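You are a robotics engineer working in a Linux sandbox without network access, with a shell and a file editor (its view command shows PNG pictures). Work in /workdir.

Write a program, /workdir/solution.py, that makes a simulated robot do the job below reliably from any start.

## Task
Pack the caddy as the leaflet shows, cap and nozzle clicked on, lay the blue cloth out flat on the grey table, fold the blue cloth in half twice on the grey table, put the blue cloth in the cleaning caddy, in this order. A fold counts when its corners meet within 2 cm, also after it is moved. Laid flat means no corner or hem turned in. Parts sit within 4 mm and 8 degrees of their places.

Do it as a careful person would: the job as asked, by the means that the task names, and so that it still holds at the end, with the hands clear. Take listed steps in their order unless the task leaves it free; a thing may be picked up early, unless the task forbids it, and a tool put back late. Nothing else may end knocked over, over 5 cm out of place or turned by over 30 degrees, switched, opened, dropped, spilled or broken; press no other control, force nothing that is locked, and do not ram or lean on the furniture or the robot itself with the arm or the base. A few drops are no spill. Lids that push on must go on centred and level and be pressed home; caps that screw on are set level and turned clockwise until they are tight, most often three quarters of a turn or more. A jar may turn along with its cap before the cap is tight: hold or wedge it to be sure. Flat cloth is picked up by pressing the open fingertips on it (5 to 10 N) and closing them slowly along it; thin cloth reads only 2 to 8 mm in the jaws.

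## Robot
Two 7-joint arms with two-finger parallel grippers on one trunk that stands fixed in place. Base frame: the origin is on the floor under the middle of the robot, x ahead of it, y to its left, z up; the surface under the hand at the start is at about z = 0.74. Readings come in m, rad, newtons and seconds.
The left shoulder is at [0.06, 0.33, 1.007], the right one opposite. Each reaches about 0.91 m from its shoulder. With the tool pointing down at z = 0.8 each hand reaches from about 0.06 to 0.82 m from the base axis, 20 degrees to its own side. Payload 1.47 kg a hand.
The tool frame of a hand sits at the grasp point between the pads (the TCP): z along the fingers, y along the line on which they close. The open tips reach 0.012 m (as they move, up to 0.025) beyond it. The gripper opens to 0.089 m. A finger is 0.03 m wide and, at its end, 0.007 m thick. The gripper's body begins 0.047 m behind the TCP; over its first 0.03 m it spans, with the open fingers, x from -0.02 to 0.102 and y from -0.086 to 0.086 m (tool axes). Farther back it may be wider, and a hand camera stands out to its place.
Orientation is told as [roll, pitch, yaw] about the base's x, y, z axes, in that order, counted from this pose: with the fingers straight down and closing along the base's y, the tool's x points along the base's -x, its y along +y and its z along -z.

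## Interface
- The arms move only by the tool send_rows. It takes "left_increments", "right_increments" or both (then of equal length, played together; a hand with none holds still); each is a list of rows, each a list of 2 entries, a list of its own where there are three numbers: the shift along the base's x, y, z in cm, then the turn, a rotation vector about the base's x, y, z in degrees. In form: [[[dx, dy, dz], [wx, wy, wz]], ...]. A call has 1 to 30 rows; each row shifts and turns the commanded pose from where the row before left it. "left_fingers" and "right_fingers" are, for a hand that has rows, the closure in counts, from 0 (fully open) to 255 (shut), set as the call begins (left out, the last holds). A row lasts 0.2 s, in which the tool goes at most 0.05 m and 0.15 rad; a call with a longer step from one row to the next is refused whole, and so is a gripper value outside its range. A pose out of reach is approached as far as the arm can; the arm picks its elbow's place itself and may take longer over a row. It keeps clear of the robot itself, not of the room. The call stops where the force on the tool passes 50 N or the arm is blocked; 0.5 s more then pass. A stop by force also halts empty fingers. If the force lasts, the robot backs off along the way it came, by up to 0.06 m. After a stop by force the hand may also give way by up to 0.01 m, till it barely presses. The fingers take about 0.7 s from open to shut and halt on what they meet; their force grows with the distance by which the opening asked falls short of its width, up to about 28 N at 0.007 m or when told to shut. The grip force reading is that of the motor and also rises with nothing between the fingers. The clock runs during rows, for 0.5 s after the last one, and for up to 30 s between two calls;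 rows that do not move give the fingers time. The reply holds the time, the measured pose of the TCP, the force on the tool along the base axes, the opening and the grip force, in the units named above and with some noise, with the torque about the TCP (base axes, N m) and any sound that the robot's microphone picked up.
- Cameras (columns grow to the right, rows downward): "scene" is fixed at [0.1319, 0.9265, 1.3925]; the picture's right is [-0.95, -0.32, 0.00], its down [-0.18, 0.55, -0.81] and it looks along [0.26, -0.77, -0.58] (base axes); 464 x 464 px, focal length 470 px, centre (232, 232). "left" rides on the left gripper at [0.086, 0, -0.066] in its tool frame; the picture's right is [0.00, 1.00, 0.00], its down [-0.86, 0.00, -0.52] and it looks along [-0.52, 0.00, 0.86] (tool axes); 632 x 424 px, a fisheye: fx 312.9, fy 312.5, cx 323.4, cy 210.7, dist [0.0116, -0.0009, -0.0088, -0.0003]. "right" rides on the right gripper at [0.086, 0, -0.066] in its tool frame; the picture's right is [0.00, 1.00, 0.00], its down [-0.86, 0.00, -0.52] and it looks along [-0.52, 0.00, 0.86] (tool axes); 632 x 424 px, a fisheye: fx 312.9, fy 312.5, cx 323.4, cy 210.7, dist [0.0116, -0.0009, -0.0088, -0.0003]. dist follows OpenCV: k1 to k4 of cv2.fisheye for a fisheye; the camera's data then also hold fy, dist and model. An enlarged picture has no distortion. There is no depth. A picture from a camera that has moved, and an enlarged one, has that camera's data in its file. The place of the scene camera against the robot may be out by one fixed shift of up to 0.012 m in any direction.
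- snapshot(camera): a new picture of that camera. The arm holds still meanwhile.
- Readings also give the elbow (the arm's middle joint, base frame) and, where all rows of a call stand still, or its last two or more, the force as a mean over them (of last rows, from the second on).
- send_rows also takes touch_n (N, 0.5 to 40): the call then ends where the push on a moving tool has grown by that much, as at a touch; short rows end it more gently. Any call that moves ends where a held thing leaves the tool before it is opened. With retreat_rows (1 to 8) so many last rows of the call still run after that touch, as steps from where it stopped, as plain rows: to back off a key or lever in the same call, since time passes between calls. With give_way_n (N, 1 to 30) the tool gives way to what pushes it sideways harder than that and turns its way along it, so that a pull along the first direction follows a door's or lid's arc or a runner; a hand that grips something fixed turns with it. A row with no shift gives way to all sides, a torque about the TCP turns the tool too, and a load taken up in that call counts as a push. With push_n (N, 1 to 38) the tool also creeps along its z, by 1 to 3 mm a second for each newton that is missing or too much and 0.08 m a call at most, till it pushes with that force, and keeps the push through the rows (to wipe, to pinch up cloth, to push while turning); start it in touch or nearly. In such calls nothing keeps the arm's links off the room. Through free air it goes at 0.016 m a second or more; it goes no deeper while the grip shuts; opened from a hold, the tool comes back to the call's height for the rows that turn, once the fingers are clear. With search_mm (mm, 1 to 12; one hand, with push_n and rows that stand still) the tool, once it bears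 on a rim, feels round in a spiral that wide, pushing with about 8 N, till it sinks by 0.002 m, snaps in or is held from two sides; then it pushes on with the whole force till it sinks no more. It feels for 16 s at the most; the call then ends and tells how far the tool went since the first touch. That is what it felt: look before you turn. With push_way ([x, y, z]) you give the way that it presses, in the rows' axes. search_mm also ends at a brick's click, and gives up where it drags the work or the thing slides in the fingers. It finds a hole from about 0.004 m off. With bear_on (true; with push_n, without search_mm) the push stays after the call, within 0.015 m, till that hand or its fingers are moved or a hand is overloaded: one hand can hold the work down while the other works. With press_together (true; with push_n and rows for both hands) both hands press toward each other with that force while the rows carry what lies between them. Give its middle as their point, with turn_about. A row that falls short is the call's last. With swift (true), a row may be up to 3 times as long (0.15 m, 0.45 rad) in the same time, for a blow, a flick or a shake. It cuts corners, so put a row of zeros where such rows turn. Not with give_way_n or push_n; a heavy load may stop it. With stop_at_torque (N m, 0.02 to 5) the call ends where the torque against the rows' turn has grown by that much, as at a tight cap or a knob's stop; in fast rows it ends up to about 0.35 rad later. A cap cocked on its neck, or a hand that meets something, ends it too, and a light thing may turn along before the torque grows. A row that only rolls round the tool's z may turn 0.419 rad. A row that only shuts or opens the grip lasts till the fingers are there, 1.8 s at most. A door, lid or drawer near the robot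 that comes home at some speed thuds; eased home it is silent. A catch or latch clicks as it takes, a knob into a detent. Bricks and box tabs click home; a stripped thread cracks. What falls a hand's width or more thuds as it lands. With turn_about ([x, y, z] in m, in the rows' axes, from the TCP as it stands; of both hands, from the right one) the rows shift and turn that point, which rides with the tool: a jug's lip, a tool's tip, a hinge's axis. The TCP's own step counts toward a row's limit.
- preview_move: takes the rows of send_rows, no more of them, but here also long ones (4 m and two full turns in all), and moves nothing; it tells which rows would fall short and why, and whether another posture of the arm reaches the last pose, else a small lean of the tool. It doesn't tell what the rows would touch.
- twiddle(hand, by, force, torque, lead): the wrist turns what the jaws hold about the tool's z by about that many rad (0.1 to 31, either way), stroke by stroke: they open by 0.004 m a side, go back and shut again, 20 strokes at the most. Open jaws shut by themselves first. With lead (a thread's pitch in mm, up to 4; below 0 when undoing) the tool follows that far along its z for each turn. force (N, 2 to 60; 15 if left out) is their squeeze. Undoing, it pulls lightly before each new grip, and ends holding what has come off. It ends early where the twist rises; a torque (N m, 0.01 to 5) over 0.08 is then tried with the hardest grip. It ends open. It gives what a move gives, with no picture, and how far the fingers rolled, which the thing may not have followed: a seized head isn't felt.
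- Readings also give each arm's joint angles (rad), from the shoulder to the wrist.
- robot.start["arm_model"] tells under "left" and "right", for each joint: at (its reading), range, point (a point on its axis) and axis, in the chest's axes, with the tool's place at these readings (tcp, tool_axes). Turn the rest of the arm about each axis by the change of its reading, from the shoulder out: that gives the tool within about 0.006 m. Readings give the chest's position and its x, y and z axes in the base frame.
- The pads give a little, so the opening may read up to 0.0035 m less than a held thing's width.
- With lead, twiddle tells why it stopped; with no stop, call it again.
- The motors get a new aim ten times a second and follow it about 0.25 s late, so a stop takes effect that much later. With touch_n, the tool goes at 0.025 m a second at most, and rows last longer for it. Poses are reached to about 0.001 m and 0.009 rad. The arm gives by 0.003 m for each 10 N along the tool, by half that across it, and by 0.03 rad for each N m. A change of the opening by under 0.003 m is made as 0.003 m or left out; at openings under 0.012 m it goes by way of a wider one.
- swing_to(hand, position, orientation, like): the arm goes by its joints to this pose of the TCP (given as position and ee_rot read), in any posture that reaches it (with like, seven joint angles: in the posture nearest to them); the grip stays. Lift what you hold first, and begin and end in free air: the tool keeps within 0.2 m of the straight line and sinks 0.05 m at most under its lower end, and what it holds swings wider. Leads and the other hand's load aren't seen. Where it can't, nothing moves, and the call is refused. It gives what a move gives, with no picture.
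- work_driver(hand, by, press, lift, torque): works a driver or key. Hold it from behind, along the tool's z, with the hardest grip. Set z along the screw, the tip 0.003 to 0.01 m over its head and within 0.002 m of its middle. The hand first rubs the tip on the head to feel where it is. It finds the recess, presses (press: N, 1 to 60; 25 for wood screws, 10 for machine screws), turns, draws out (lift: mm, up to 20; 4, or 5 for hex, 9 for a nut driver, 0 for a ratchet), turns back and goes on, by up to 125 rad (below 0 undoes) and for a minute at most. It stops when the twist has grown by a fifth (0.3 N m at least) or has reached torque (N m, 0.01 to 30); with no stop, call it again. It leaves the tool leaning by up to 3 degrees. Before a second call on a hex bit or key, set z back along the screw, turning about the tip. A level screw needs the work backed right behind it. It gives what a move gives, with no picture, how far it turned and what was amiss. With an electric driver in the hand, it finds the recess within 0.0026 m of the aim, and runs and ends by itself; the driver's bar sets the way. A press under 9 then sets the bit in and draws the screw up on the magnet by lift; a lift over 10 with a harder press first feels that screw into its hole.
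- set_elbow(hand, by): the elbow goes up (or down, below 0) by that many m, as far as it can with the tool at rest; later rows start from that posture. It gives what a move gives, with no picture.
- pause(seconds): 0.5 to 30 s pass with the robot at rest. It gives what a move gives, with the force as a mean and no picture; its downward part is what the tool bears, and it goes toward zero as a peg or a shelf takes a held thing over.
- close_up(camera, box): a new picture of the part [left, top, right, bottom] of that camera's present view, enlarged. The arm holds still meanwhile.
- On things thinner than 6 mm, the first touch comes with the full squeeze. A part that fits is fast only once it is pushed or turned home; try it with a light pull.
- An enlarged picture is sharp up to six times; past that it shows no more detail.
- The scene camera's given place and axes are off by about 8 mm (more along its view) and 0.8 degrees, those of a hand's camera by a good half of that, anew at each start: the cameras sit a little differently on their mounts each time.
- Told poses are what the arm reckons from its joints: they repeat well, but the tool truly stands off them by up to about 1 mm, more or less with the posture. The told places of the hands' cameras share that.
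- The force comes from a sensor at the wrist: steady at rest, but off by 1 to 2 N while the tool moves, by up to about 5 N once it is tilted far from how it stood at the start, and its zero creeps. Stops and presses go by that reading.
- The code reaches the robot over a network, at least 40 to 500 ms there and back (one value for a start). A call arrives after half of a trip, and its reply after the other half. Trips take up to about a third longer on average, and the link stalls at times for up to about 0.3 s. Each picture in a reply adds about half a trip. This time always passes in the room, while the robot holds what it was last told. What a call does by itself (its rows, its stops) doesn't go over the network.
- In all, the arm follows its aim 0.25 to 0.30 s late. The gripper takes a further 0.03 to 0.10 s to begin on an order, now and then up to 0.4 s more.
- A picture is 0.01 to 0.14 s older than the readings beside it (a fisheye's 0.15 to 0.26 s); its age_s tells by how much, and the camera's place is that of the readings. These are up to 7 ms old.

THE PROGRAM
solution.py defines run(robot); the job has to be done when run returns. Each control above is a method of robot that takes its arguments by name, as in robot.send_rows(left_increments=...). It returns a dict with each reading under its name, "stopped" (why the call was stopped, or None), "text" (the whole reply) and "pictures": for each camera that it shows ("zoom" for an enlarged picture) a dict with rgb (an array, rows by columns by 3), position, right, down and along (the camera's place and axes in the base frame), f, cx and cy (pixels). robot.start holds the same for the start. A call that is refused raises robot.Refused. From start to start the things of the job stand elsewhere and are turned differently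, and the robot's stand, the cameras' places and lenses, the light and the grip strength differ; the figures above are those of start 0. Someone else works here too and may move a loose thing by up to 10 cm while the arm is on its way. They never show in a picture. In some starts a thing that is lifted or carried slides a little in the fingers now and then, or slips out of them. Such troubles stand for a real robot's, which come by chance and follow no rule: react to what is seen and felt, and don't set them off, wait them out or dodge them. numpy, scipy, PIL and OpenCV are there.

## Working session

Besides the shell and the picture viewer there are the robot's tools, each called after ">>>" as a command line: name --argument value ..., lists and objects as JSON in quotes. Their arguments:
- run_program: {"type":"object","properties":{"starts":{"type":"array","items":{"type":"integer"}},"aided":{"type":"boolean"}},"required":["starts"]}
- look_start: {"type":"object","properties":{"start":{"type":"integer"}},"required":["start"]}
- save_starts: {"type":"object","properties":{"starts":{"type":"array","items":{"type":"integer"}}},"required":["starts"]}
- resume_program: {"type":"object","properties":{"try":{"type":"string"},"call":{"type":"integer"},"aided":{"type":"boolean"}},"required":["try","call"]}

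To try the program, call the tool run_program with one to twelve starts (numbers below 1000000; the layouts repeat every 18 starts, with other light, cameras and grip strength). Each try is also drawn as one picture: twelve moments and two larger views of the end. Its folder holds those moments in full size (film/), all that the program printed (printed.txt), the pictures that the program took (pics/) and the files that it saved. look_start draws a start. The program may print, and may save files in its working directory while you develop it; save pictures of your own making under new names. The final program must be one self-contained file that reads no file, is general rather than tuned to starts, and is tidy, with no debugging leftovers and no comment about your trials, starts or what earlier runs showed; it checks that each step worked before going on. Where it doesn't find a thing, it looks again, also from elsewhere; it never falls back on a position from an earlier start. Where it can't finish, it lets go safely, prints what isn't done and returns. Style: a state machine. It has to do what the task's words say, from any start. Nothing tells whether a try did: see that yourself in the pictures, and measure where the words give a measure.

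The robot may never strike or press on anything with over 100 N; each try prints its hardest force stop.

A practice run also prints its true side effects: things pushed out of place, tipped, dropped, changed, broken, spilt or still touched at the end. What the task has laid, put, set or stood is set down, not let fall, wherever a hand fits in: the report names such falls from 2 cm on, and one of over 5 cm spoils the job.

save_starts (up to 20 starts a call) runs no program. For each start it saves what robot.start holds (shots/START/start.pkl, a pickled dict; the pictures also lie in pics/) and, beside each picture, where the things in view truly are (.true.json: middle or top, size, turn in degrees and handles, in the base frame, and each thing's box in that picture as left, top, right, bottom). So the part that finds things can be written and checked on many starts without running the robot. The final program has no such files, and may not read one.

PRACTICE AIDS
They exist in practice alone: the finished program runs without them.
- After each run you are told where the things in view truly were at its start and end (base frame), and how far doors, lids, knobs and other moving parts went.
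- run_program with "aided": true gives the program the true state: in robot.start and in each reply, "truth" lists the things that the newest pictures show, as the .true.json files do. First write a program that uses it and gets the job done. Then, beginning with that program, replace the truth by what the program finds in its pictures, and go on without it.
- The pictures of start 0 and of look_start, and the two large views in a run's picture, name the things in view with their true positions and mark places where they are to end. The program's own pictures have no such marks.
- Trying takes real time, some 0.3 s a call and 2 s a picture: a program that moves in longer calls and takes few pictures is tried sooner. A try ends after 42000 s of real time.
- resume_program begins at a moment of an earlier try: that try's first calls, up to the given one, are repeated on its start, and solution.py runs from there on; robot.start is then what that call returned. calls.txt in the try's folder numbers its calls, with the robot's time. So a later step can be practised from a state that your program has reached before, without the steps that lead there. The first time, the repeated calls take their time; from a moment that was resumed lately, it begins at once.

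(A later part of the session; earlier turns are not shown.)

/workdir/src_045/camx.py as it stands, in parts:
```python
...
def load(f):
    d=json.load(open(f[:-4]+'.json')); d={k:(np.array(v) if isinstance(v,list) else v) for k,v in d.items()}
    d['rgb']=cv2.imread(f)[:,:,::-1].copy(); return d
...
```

View /workdir/v/a.png

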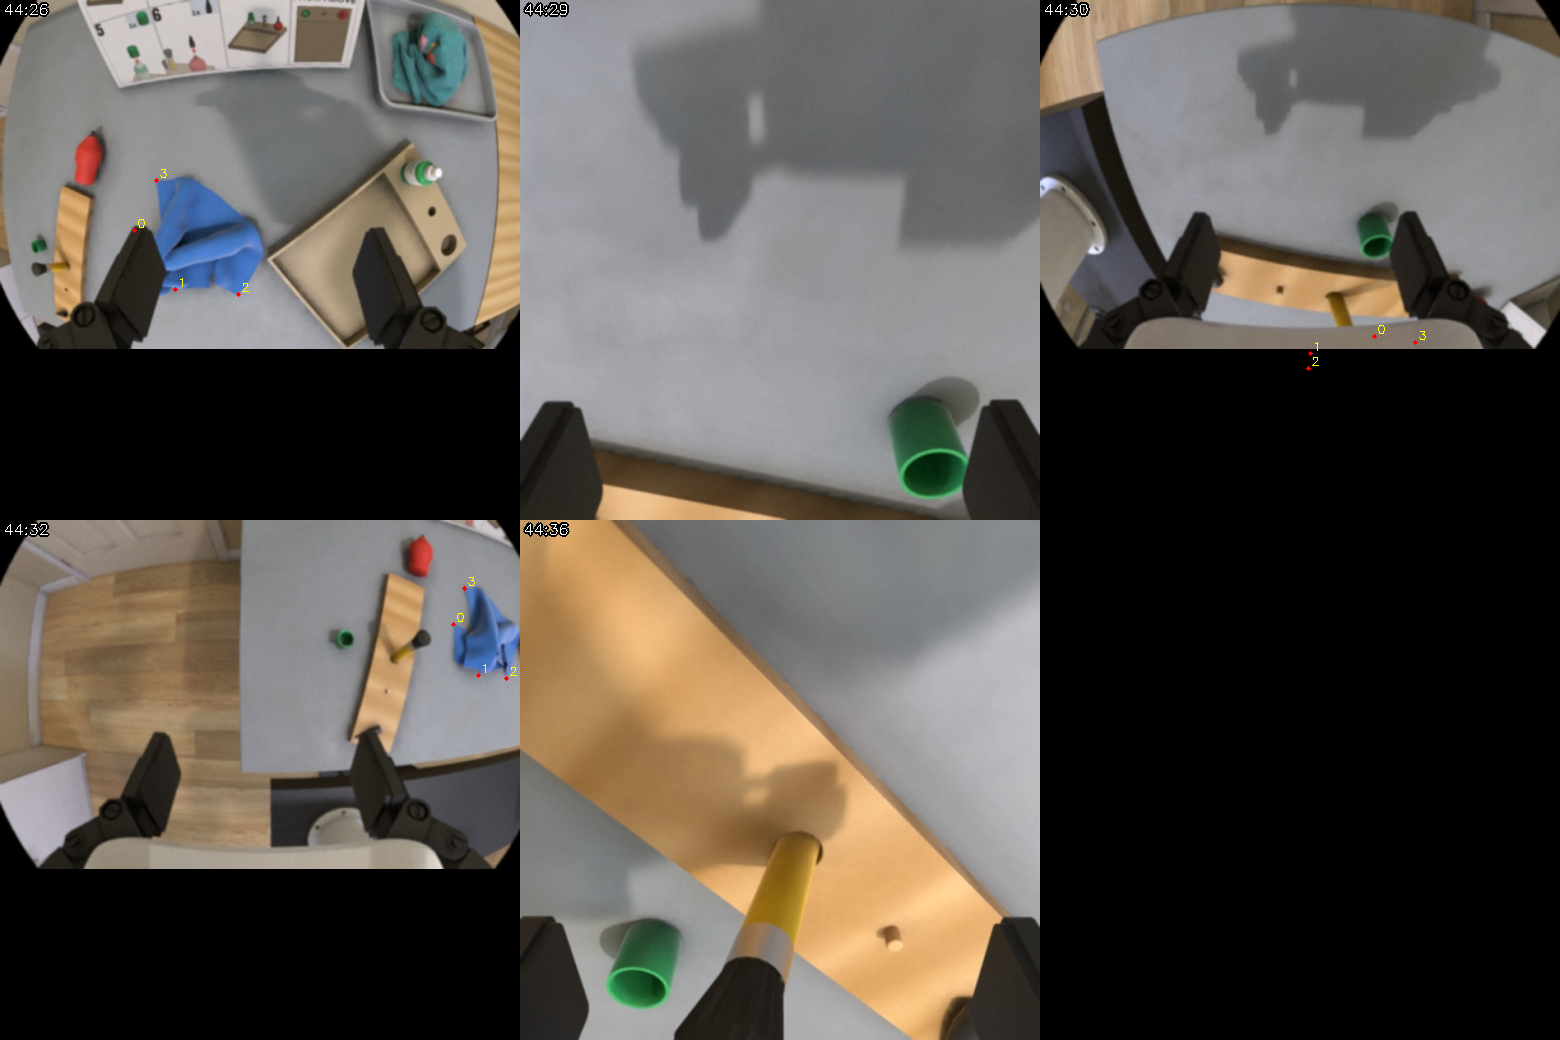

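```bash
cd /workdir; cat > t/tt.py <<'EOF'
import pickle,sys,numpy as np
run,name=sys.argv[1:3]; last=None
for n,nm,k,r,_ in pickle.load(open(f'/workdir/runs/{run}/calls.pkl','rb')):
    for t in r.get('truth',[]):
        if t['name']==name and 'centre' in t:
            now=(np.round(np.array(t['centre'])*1000).astype(int).tolist(),int(t.get('tilt',0)))
            if last is None or np.abs(np.subtract(now[0],last[0])).max()>1 or abs(now[1]-last[1])>1: print(n,nm,now,'L',np.round(r.get('left_position',0),3),'R',np.round(r.get('right_position',0),3),r.get('stopped') or ''); last=now
EOF
python t/tt.py 045_start44 "keyboard brush" | head -8; sed -n 1,24p runs/045_start44/log.txt | grep -v "parts \|slab\|calib" | cut -c1-200; sed -n 1,300p src/c_parts.py
```

```text
1 send_rows ([392, 246, 802], 0) L [0.53  0.22  1.058] R [ 0.53  -0.22   1.059] 
17 send_rows ([402, 245, 802], 12) L [0.25 0.64 1.02] R [ 0.583 -0.398  0.934] 
41 send_rows ([417, 243, 802], 14) L [0.25  0.641 1.02 ] R [ 0.323 -0.626  1.005] 
65 send_rows ([422, 284, 801], 19) L [0.512 0.21  0.772] R [ 0.251 -0.64   1.02 ] 
90 send_rows ([435, 280, 801], 19) L [0.402 0.219 0.782] R [ 0.287 -0.065  0.766] 
96 send_rows ([449, 270, 801], 19) L [0.402 0.216 0.783] R [ 0.287 -0.064  0.766] 
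#0 t=0.0 real=0 LOOK_ROUND  | l [0.4403 0.1425 0.9957] gap 88.7
#10 t=13.2 real=52 NEXT_PART  | l [0.3803 0.3298 1.0589] gap 88.7
#10 t=13.2 real=52 REACH_FOR_PART spray | l [0.3803 0.3298 1.0589] gap 88.7
      plan right g0/66 0.31: az59 ln0 c0.00 o56 > az345 ln0 c0.00 o56 FINAL
      see spray s0.71 [0.3135 0.2712 0.8115] t0.0 ERR[-0.5  0.2  0.5] T0
      plan right g0/66 0.13: az59 ln0 c0.00 o56 > az345 ln0 c0.00 o56 FINAL
#13 t=31.6 real=69 GRASP_PART spray | r [0.3143 0.2685 0.9031] gap 88.7
#16 t=39.2 real=76 CARRY_PART spray | r [0.3142 0.2712 0.8378] gap 35.5
#17 t=45.8 real=87 AIM_PART spray | r [ 0.5826 -0.3982  0.9337] gap 35.5
      held nominal spray s1.00 [ 0.5822 -0.3981  0.9074] t0.0 ERR[ 0.2 -0.1  0.4] T0 | fit spray s0.46 [ 0.583  -0.3982  0.9074] t0.2 ERR[ 1.  -0.2  0.4] T0 d_tool [ 0.8 -0.1  0. ] dang 0.1
      seat True caddy s0.91 hole ERR[-0.1  1.8 -0.1]
#18 t=45.8 real=89 SEAT_PART spray | r [ 0.5826 -0.3982  0.9337] gap 35.5
      down 0.3 F [0.1 0.  0.9]
#22 t=55.3 real=102 CHECK_SEAT spray | r [ 0.5834 -0.3984  0.9001] gap 56.8
      seated True spray s0.69 [ 0.5829 -0.3977  0.7973] t0.1 ERR[-0.1  0.3 -0.7] T0 off [ 0.   1.  -1.2]
#24 t=56.9 real=105 NOTE_PACKED spray | r [ 0.5835 -0.3985  0.9   ] gap 88.7
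#24 t=56.9 real=105 NEXT_PART spray | r [ 0.5835 -0.3985  0.9   ] gap 88.7
#24 t=56.9 real=105 FIND_PART brush | r [ 0.5835 -0.3985  0.9   ] gap 88.7


# ---------------------------------------------------------------- the parts

class Part:
    """A round part: its profile as (height, radius, colour up to the next ring) in mm, and how it can rest."""

    def __init__(self, name, profile, tilts, edge_image, fair_fit=0.42):
        self.name, self.tilts, self.edge_image, self.fair_fit = name, np.radians(tilts), edge_image, fair_fit
        self.heights, self.radii = np.array([ring[:2] for ring in profile]).T / 1000
        self.colours = [ring[2] for ring in profile[:-1]]
        self.edged = [colour not in (None, "white") for colour in self.colours]
        self.length, self.radius = self.heights.max(), self.radii.max()

    def radius_at(self, height):
        return float(np.interp(height, self.heights[1:-1], self.radii[1:-1]))

    def rise(self, axis):
        """The height of its middle over its lowest point."""
        heights = (self.heights - self.length / 2) * axis[2] - self.radii * np.linalg.norm(axis[:2])
        return float(-heights.min())


def redness(view, inside):
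    return view.rgb @ np.float32([0.5, -1, 0.5])


def greenness(view, inside):
    return -redness(view, inside)


def blackness(view, inside):
    """Falls from a black part to whatever is beside it, but no further from its shadow to the lit table."""
    light = view.rgb.max(2)
    own = np.median(light[inside]) if inside.any() else 0.3
    return -0.6 * np.log(np.clip(light, 0.05, 1.6 * own + 0.03))


def lack_of_blue(view, inside):
    return -view.rgb[..., 2]


SPRAY = Part("spray", [(0, 0, "green"), (0, 16, "green"), (2, 18, "green"), (37, 18, "white"), (70.5, 18.3, "green"),
                       (77, 18.3, "green"), (83, 13.5, "green"), (83, 11, "white"), (94.5, 11, "white"),
                       (94.5, 6.8, "white"), (107, 6.8, "white"), (107, 0, None)], (0, 90), greenness)
BLOWER = Part("blower", [(0, 0, "red"), (0, 17.3, "red"), (2.5, 20.3, "red"), (28, 20.3, "red"), (40, 25.2, "red"),
                         (60, 25.2, "red"), (66, 22.5, "red"), (82, 9.4, "red"), (85, 9.4, "red"), (85, 3.8, None),
                         (95, 3.8, None), (95, 0, None)], (0, 82.6), redness)
CAP = Part("cap", [(0, 0, "green"), (0, 13.85, "green"), (28.3, 13.85, "green"), (30, 12.4, "green"), (30, 0, None)],
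           (0, 90, 180), greenness)
NOZZLE = Part("nozzle", [(0, 0, "dark"), (0, 7.15, "dark"), (15, 7.15, "dark"), (45.8, 2, "dark"), (45.8, 0, None)],
              (100, 0), blackness, 0.55)
BRUSH = Part("brush", [(0, 0, None), (0, 8, None), (15, 8, "yellow"), (66, 8, None), (83, 8, "dark"),
                       (106, 12.1, "dark"), (114, 5.6, "dark"), (114, 0, None)], (0, 88), lack_of_blue)
PARTS = (SPRAY, BRUSH, BLOWER, CAP, NOZZLE)


@dataclass
class Placed:
    """A part at a place: its middle, the direction of its top, and how well the picture bore that out."""
    part: Part
    centre: np.ndarray
    axis: np.ndarray
    score: float = 1.0

    def at(self, height):
        return self.centre + np.multiply.outer(np.asarray(height) - self.part.length / 2, self.axis)

    @property
    def tilt(self):
        return angle(self.axis, UP)

    def rings(self, count=20):
        first = unit(np.cross(self.axis, [0.13, 0.57, 0.81]))
        turns = np.arange(count)[:, None] * 2 * np.pi / count
        spokes = np.cos(turns) * first + np.sin(turns) * np.cross(self.axis, first)
        return self.at(self.part.heights)[:, None] + self.part.radii[:, None, None] * spokes

    def moved(self, shift, rotation=np.eye(3)):
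        return Placed(self.part, self.centre + shift, rotation @ self.axis, self.score)

    def stencil(self, eye, to_pixels, shape):
        """The number of the profile's section that shows in each pixel, from 1; 0 beside the part."""
        rings = np.int32(np.clip(to_pixels(self.rings()), -2000, 2000) * 16)
        heights = self.part.heights
        level = (eye - self.at(0)) @ self.axis
        image = np.zeros(shape, np.uint8)
        for i in np.argsort(-np.abs((heights[1:] + heights[:-1]) / 2 - level)):
            cv2.fillConvexPoly(image, cv2.convexHull(rings[i:i + 2].reshape(-1, 2)), int(i) + 1, shift=4)
        return image

    def cover(self, view):
        return self.stencil(view.origin, view.pixels, view.rgb.shape[:2]) > 0

    def outline(self, view, floor=0.0, hidden=False):
        """Points and normals of the coloured sections' silhouette, as far as it shows above that height."""
        h, r = self.part.heights, self.part.radii
        level = (view.origin - self.at(0)) @ self.axis
        away = view.origin - self.at(level)
        facing, distance = unit(away), np.linalg.norm(away)
        faces = unit(np.c_[np.diff(h), -np.diff(r)])
        found = []
        for i, edged in enumerate(self.part.edged):
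            count = int(np.hypot(h[i + 1] - h[i], r[i + 1] - r[i]) / 0.002)
            for s in (np.arange(count) + 0.5) / max(count, 1) if edged and faces[i, 0] > 0.1 else ():
                height, radius = h[i] + s * (h[i + 1] - h[i]), r[i] + s * (r[i + 1] - r[i])
                cosine = faces[i] @ (radius, height - level) / (faces[i, 0] * distance)
                if abs(cosine) < 1:
                    found += [(height, radius, side * np.arccos(cosine), *faces[i]) for side in (1, -1)]
            for phi in np.arange(0.5, int(3000 * r[i])) * 2 * np.pi / max(int(3000 * r[i]), 1) if i else ():
                sight = np.array([distance * np.cos(phi) - r[i], level - h[i]])
                if edged and self.part.edged[i - 1] and (faces[i - 1] @ sight) * (faces[i] @ sight) < 0:
                    normal = np.array([sight[1], -sight[0]])
                    found.append((h[i], r[i], phi, *(normal * np.sign(normal @ (faces[i - 1] + faces[i])))))
        height, radius, phi, outwards, upwards = np.array(found).T
        spokes = np.outer(np.cos(phi), facing) + np.outer(np.sin(phi), np.cross(self.axis, facing))
        points = self.at(height) + radius[:, None] * spokes
        normals = unit(outwards[:, None] * spokes + np.outer(upwards, self.axis))
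        free = view.sample(self.cover(view) | view.fingers | hidden, points + 2.5 * view.grain(self.centre) * normals) < 0.5
        return points[free & (points[:, 2] > floor)], normals[free & (points[:, 2] > floor)]


def resting(part, tilt, azimuth, support, view, point):
    """The part at rest in that way, with its middle on the line of sight to the point."""
    axis = np.cos(tilt) * UP + np.sin(tilt) * heading(azimuth)
    ray = point - view.origin
    return Placed(part, view.origin + ray * (support + part.rise(axis) - view.origin[2]) / ray[2], axis)


def ways_to_rest(part, supports):
    for tilt in part.tilts:
        yield from product((tilt,), np.arange(24) * np.pi / 12 if 0 < tilt < 3 else (0.0,), supports)


def match_shapes(part, view, evidence, seed, supports):
    """Every way for the part to rest near that point, scored by how it covers its colours; best first."""
    cell, sight = part.length / 32, unit(seed - view.origin)
    across = unit(np.cross(sight, view.axes[1]))
    plane = np.array([across, np.cross(sight, across)])

    def to_cells(points):
        rays = points - view.origin
        return rays @ plane.T / (rays @ sight)[..., None] * np.linalg.norm(seed - view.origin) / cell + 32

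    grid = seed + (np.dstack(np.meshgrid(np.arange(101), np.arange(101))) - 50) * cell @ plane
    unseen = np.nan_to_num(view.sample(view.fingers | (~view.on_table & (part is NOZZLE)), grid), nan=1.0)
    seen = {colour: np.nan_to_num(view.sample(image, grid)) for colour, image in evidence.items()}
    matches = []
    for tilt, azimuth, support in ways_to_rest(part, supports):
        sections = resting(part, tilt, azimuth, support, view, seed).stencil(view.origin, to_cells, (65, 65))
        around = cv2.dilate(np.uint8(sections > 0), np.ones((9, 9))) > 0
        score, area = 0.0, 1.0
        for colour in evidence:
            inside = np.array([False] + [own == colour for own in part.colours])[sections]
            score += cv2.matchTemplate(seen[colour], np.float32(inside * 2.0 - around), cv2.TM_CCORR)
            score += cv2.matchTemplate(unseen, np.float32(inside * 0.25), cv2.TM_CCORR)
            area += inside.sum()
        _, best, _, (column, row) = cv2.minMaxLoc(score, np.uint8(around[50:13:-1, 50:13:-1]))
        placed = resting(part, tilt, azimuth, support, view, grid[row + 32, column + 32])
        matches.append(replace(placed, score=best / area))
    return sorted(matches, key=lambda placed: -placed.score)


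def in_work_area(point):
    """On the table, and short of the leaflet and the basket."""
    x, y = point[:2]
    return NEAR_EDGE - 0.03 < x < (FAR_EDGE if y > -0.2 else 0.69) and abs(y) < 0.72


def spot(part, view, room, near=None):
    """Rough places of the part in a picture, each as its list of matches."""
    taken = view.fingers | room.hides(view, but=part)
    evidence = {colour: view.coloured(colour) & ~taken for colour in dict.fromkeys(part.colours[::-1]) if colour}
    width = max(1, int(min(0.25 * part.radius, 0.003) / view.grain(view.on_level(view.size / 2, TABLE))))
    seeds = []
    for colour in (colour for colour in evidence if colour != "white"):
        solid = cv2.morphologyEx(np.uint8(evidence[colour]), cv2.MORPH_OPEN, np.ones((width, width)))
        _, _, stats, middles = cv2.connectedComponentsWithStats(solid)
        for pixels, middle in zip(stats[1:, cv2.CC_STAT_AREA], middles[1:]):
            for height in (0.02, 0.09) if part is SPRAY or part is BRUSH and colour == "dark" else (0.02,):
                seed = view.on_level(middle, TABLE + height)
                share = pixels * view.grain(seed) ** 2 / (part.radius * min(part.length, 4 * part.radius))
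                close = near is None or np.linalg.norm((seed - near)[:2]) < 0.14
                if close and 0.15 < share < 6 and in_work_area(seed):
                    seeds.append((abs(np.log(share / 1.3)) + (colour == "dark"), seed))
    seeds = [seed for _, seed in sorted(seeds, key=lambda pair: pair[0])[:8]]
    places = [match_shapes(part, view, evidence, seed, room.supports(seed, 0.05)) for seed in seeds]
    places = [[placed for placed in matches if room.bears(placed, 0.012)] for matches in places]
    return [matches for matches in places if matches and matches[0].score > 0.3]


def merit(placed):
    """A rough match's score, made up for what the parts of several colours lose by them."""
    return placed.score * (1.65 if placed.part in (SPRAY, BRUSH) else 1.0)


def sightings(parts, view, room, near=None):
    """Rough places of these parts, the likeliest first; none overlaps a better one of its own part, or another's best."""
    kept, claims = [], []
    for matches in sorted((m for part in parts for m in spot(part, view, room, near)), key=lambda m: -merit(m[0])):
        part, cover = matches[0].part, matches[0].cover(view)
        if all((cover & claim).sum() < 0.35 * min(cover.sum(), claim.sum()) for claim, only in claims if only in (None, part)):
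            claims.append((cover, part if any(known[0].part is part for known in kept) else None))
            kept.append(matches)
    return kept


def ruled_out(placed, view, seen):
    """Whether the close view that shows the seen part has no room for that other one, or shows its place bare."""
    spine, other_spine = (p.at(np.linspace(0.15, 0.85, 9) * p.part.length) for p in (placed, seen))
    if np.linalg.norm(spine[:, None] - other_spine, axis=-1).min() < 0.6 * (placed.part.radius + seen.part.radius):
        return True
    shown = view.sample(view.fingers | seen.cover(view), spine) < 0.5
    own = np.any([view.coloured(colour) for colour in set(placed.part.colours) - {None}], axis=0)
    width = int(0.016 / view.grain(placed.centre))
    return shown.all() and not (view.sample(cv2.dilate(np.uint8(own), np.ones((width, width))), spine) > 0.5).any()


def settle(placed, view, plane=np.eye(3), step=0.0):
    """Slides and turns a roughly placed part in a plane, to where most of its outline meets some edge."""
    points, normals = placed.outline(view)
    if len(points) < 12:
        return placed
    image, every = placed.part.edge_image(view, placed.cover(view)), len(points) // 45 + 1
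    step = max(view.grain(placed.centre), placed.part.length / 100, step)
    shifts = step * np.array(list(product(range(-9, 10), repeat=2))) @ plane[:2]
    best = (0.0, placed)
    for yaw in np.radians(range(-14, 15, 2)) if abs(placed.axis @ plane[2]) < 0.9 else (0.0,):
        R = turn(yaw * plane[2])
        tried = placed.centre + (points[::every] - placed.centre) @ R.T + shifts[:, None]
        across = 0.8 * step * normals[::every] @ R.T
        fall = np.nan_to_num(view.sample(image, tried - across) - view.sample(image, tried + across))
        scores = np.sqrt(np.clip(np.maximum(fall, -0.5 * fall), 0, 0.15)).mean(1)
        if scores.max() > best[0]:
            best = (scores.max(), placed.moved(shifts[scores.argmax()], R))
    return best[1]


def fit_outline(start, view, shifts, turns, farthest=0.004, **shown):
    """Moves a placed part onto its edges. The priors hold it to its start: each row is a direction over its spread."""
    placed, image = start, start.part.edge_image(view, start.cover(view))
    for reach in np.geomspace(farthest, 0.0009, 5 if farthest > 0.002 else 3):
        reach = max(reach, 2.5 * view.grain(start.centre))
        points, normals = placed.outline(view, **shown)
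        if len(points) < 12:
            return replace(start, score=0.0)
        leans = np.cross(placed.axis, turns)
        prior_rows = np.r_[np.c_[shifts, 0 * shifts], np.c_[0 * leans, leans], np.eye(6) * np.repeat([30, 1], 3)]
        prior_misses = np.r_[shifts @ (start.centre - placed.centre), turns @ (start.axis - placed.axis), [0] * 6]
        equations = edge_equations(view, image, points, normals, placed.centre, reach, 0.03)
        step, met = robust_solution(*equations, reach / 6, prior_rows, prior_misses)
        placed = replace(placed.moved(step[:3], turn(step[3:])), score=met)
    return placed


def fit_resting(start, view):
    level = np.eye(3)[:2] if abs(start.axis[2]) > 0.99 else UP[None]
    return fit_outline(settle(start, view), view, UP[None] / 0.0002, level / 0.004, start.part.length / 40)


def by_edges(expected, view):
    """Rough matches close to where the part is expected, found by its edges where light or shadow blurs its colours."""
    colour = expected.part.colours[2]
    own = np.array([False] + [section == colour for section in expected.part.colours])
    axes = (expected.axis, expected.axis * [-1, -1, 1]) if abs(expected.axis[2]) < 0.5 else (expected.axis,)
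    matches = [settle(replace(expected, axis=axis, score=0.45), view, step=0.0015) for axis in axes]
    covers = [own[placed.stencil(view.origin, view.pixels, view.rgb.shape[:2])] for placed in matches]
    return [placed for placed, cover in zip(matches, covers) if view.coloured(colour)[cover].sum() > 0.35 * cover.sum()]


def shows_shoulder(bottle, view):
    """Whether the picture has the bottle's colour where its shoulder should be."""
    ring = bottle.at(0.076) + 0.85 * bottle.part.radius_at(0.076) * SPOKES
    return np.mean(view.sample(view.coloured(bottle.part.colours[0]), ring) > 0.5) > 0.25


def open_end_shows(cap, view):
    """Whether the end of the cap that faces the camera is the hollow one; None where it is seen edge on."""
    facing = unit(view.origin - cap.centre) @ cap.axis
    if abs(facing) < 0.25:
        return None
    end = cap.at(CAP.length * (facing > 0))
    spokes = unit(cap.rings(48)[1] - cap.at(0))
    rim, bore = view.sample(view.rgb[..., 1], end + np.array([0.0127, 0.0108])[:, None, None] * spokes)
    inner = view.sample(view.rgb[..., 1], end + np.linspace(0.002, 0.0108, 6)[:, None, None] * spokes)
    return bool(np.nanpercentile(inner, 85) > 1.3 * np.nanpercentile(inner, 10) and
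                np.nanpercentile(bore / rim, 25) < 0.85)


def propped_up(placed, view, room):
    """A lying part with its top end lifted on to the board, if that is where the end appears."""
    part = placed.part
    heights = np.array([[TABLE + part.radii[1]], [BOARD_TOP + part.radii[-2]]])
    foot, tip = view.on_level(view.pixels(placed.at([0, part.length])), heights)
    floors = look_up(room.floors(), np.array([foot, tip]))
    if abs(placed.axis[2]) > 0.3 or not np.allclose(floors, [TABLE, BOARD_TOP]):
        return replace(placed, score=0.0)
    return fit_resting(Placed(part, (foot + tip) / 2, unit(tip - foot)), view)
```

```bash
cd /workdir && ls && wc -l src/*.py && ls runs | tail -30
```

```text
__pycache__
exp
lc.sh
lg.sh
mk.sh
mkp.sh
mkx.sh
mont.py
pics
runs
s2.sh
s3.sh
shots
solution.py
src
src_045
src_0800
src_1130
src_1600
start0
summ.sh
t
tab.py
v
   265 src/a_base.py
   247 src/a_old.py
   225 src/b_sight.py
   417 src/c_parts.py
    14 src/camx.py
   141 src/d_room.py
    40 src/dev.py
    51 src/dev2.py
   183 src/e_plan.py
   382 src/f_cloth.py
   503 src/g_pack.py
   471 src/h_fold.py
    11 src/i_run.py
    57 src/xlib.py
  3007 total
034_start14
034_start2
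034_start3
034_start4
034_start5
034_start7
034_start8
034_start9
035_start7
036_start7
037_start7
038_start7
039_start7
040_start3
041_start3
042_start3
043_start3
044_start3
045_start36
045_start38
045_start39
045_start40
045_start42
045_start44
045_start47
045_start48
045_start50
045_start51
045_start52
045_start53
```

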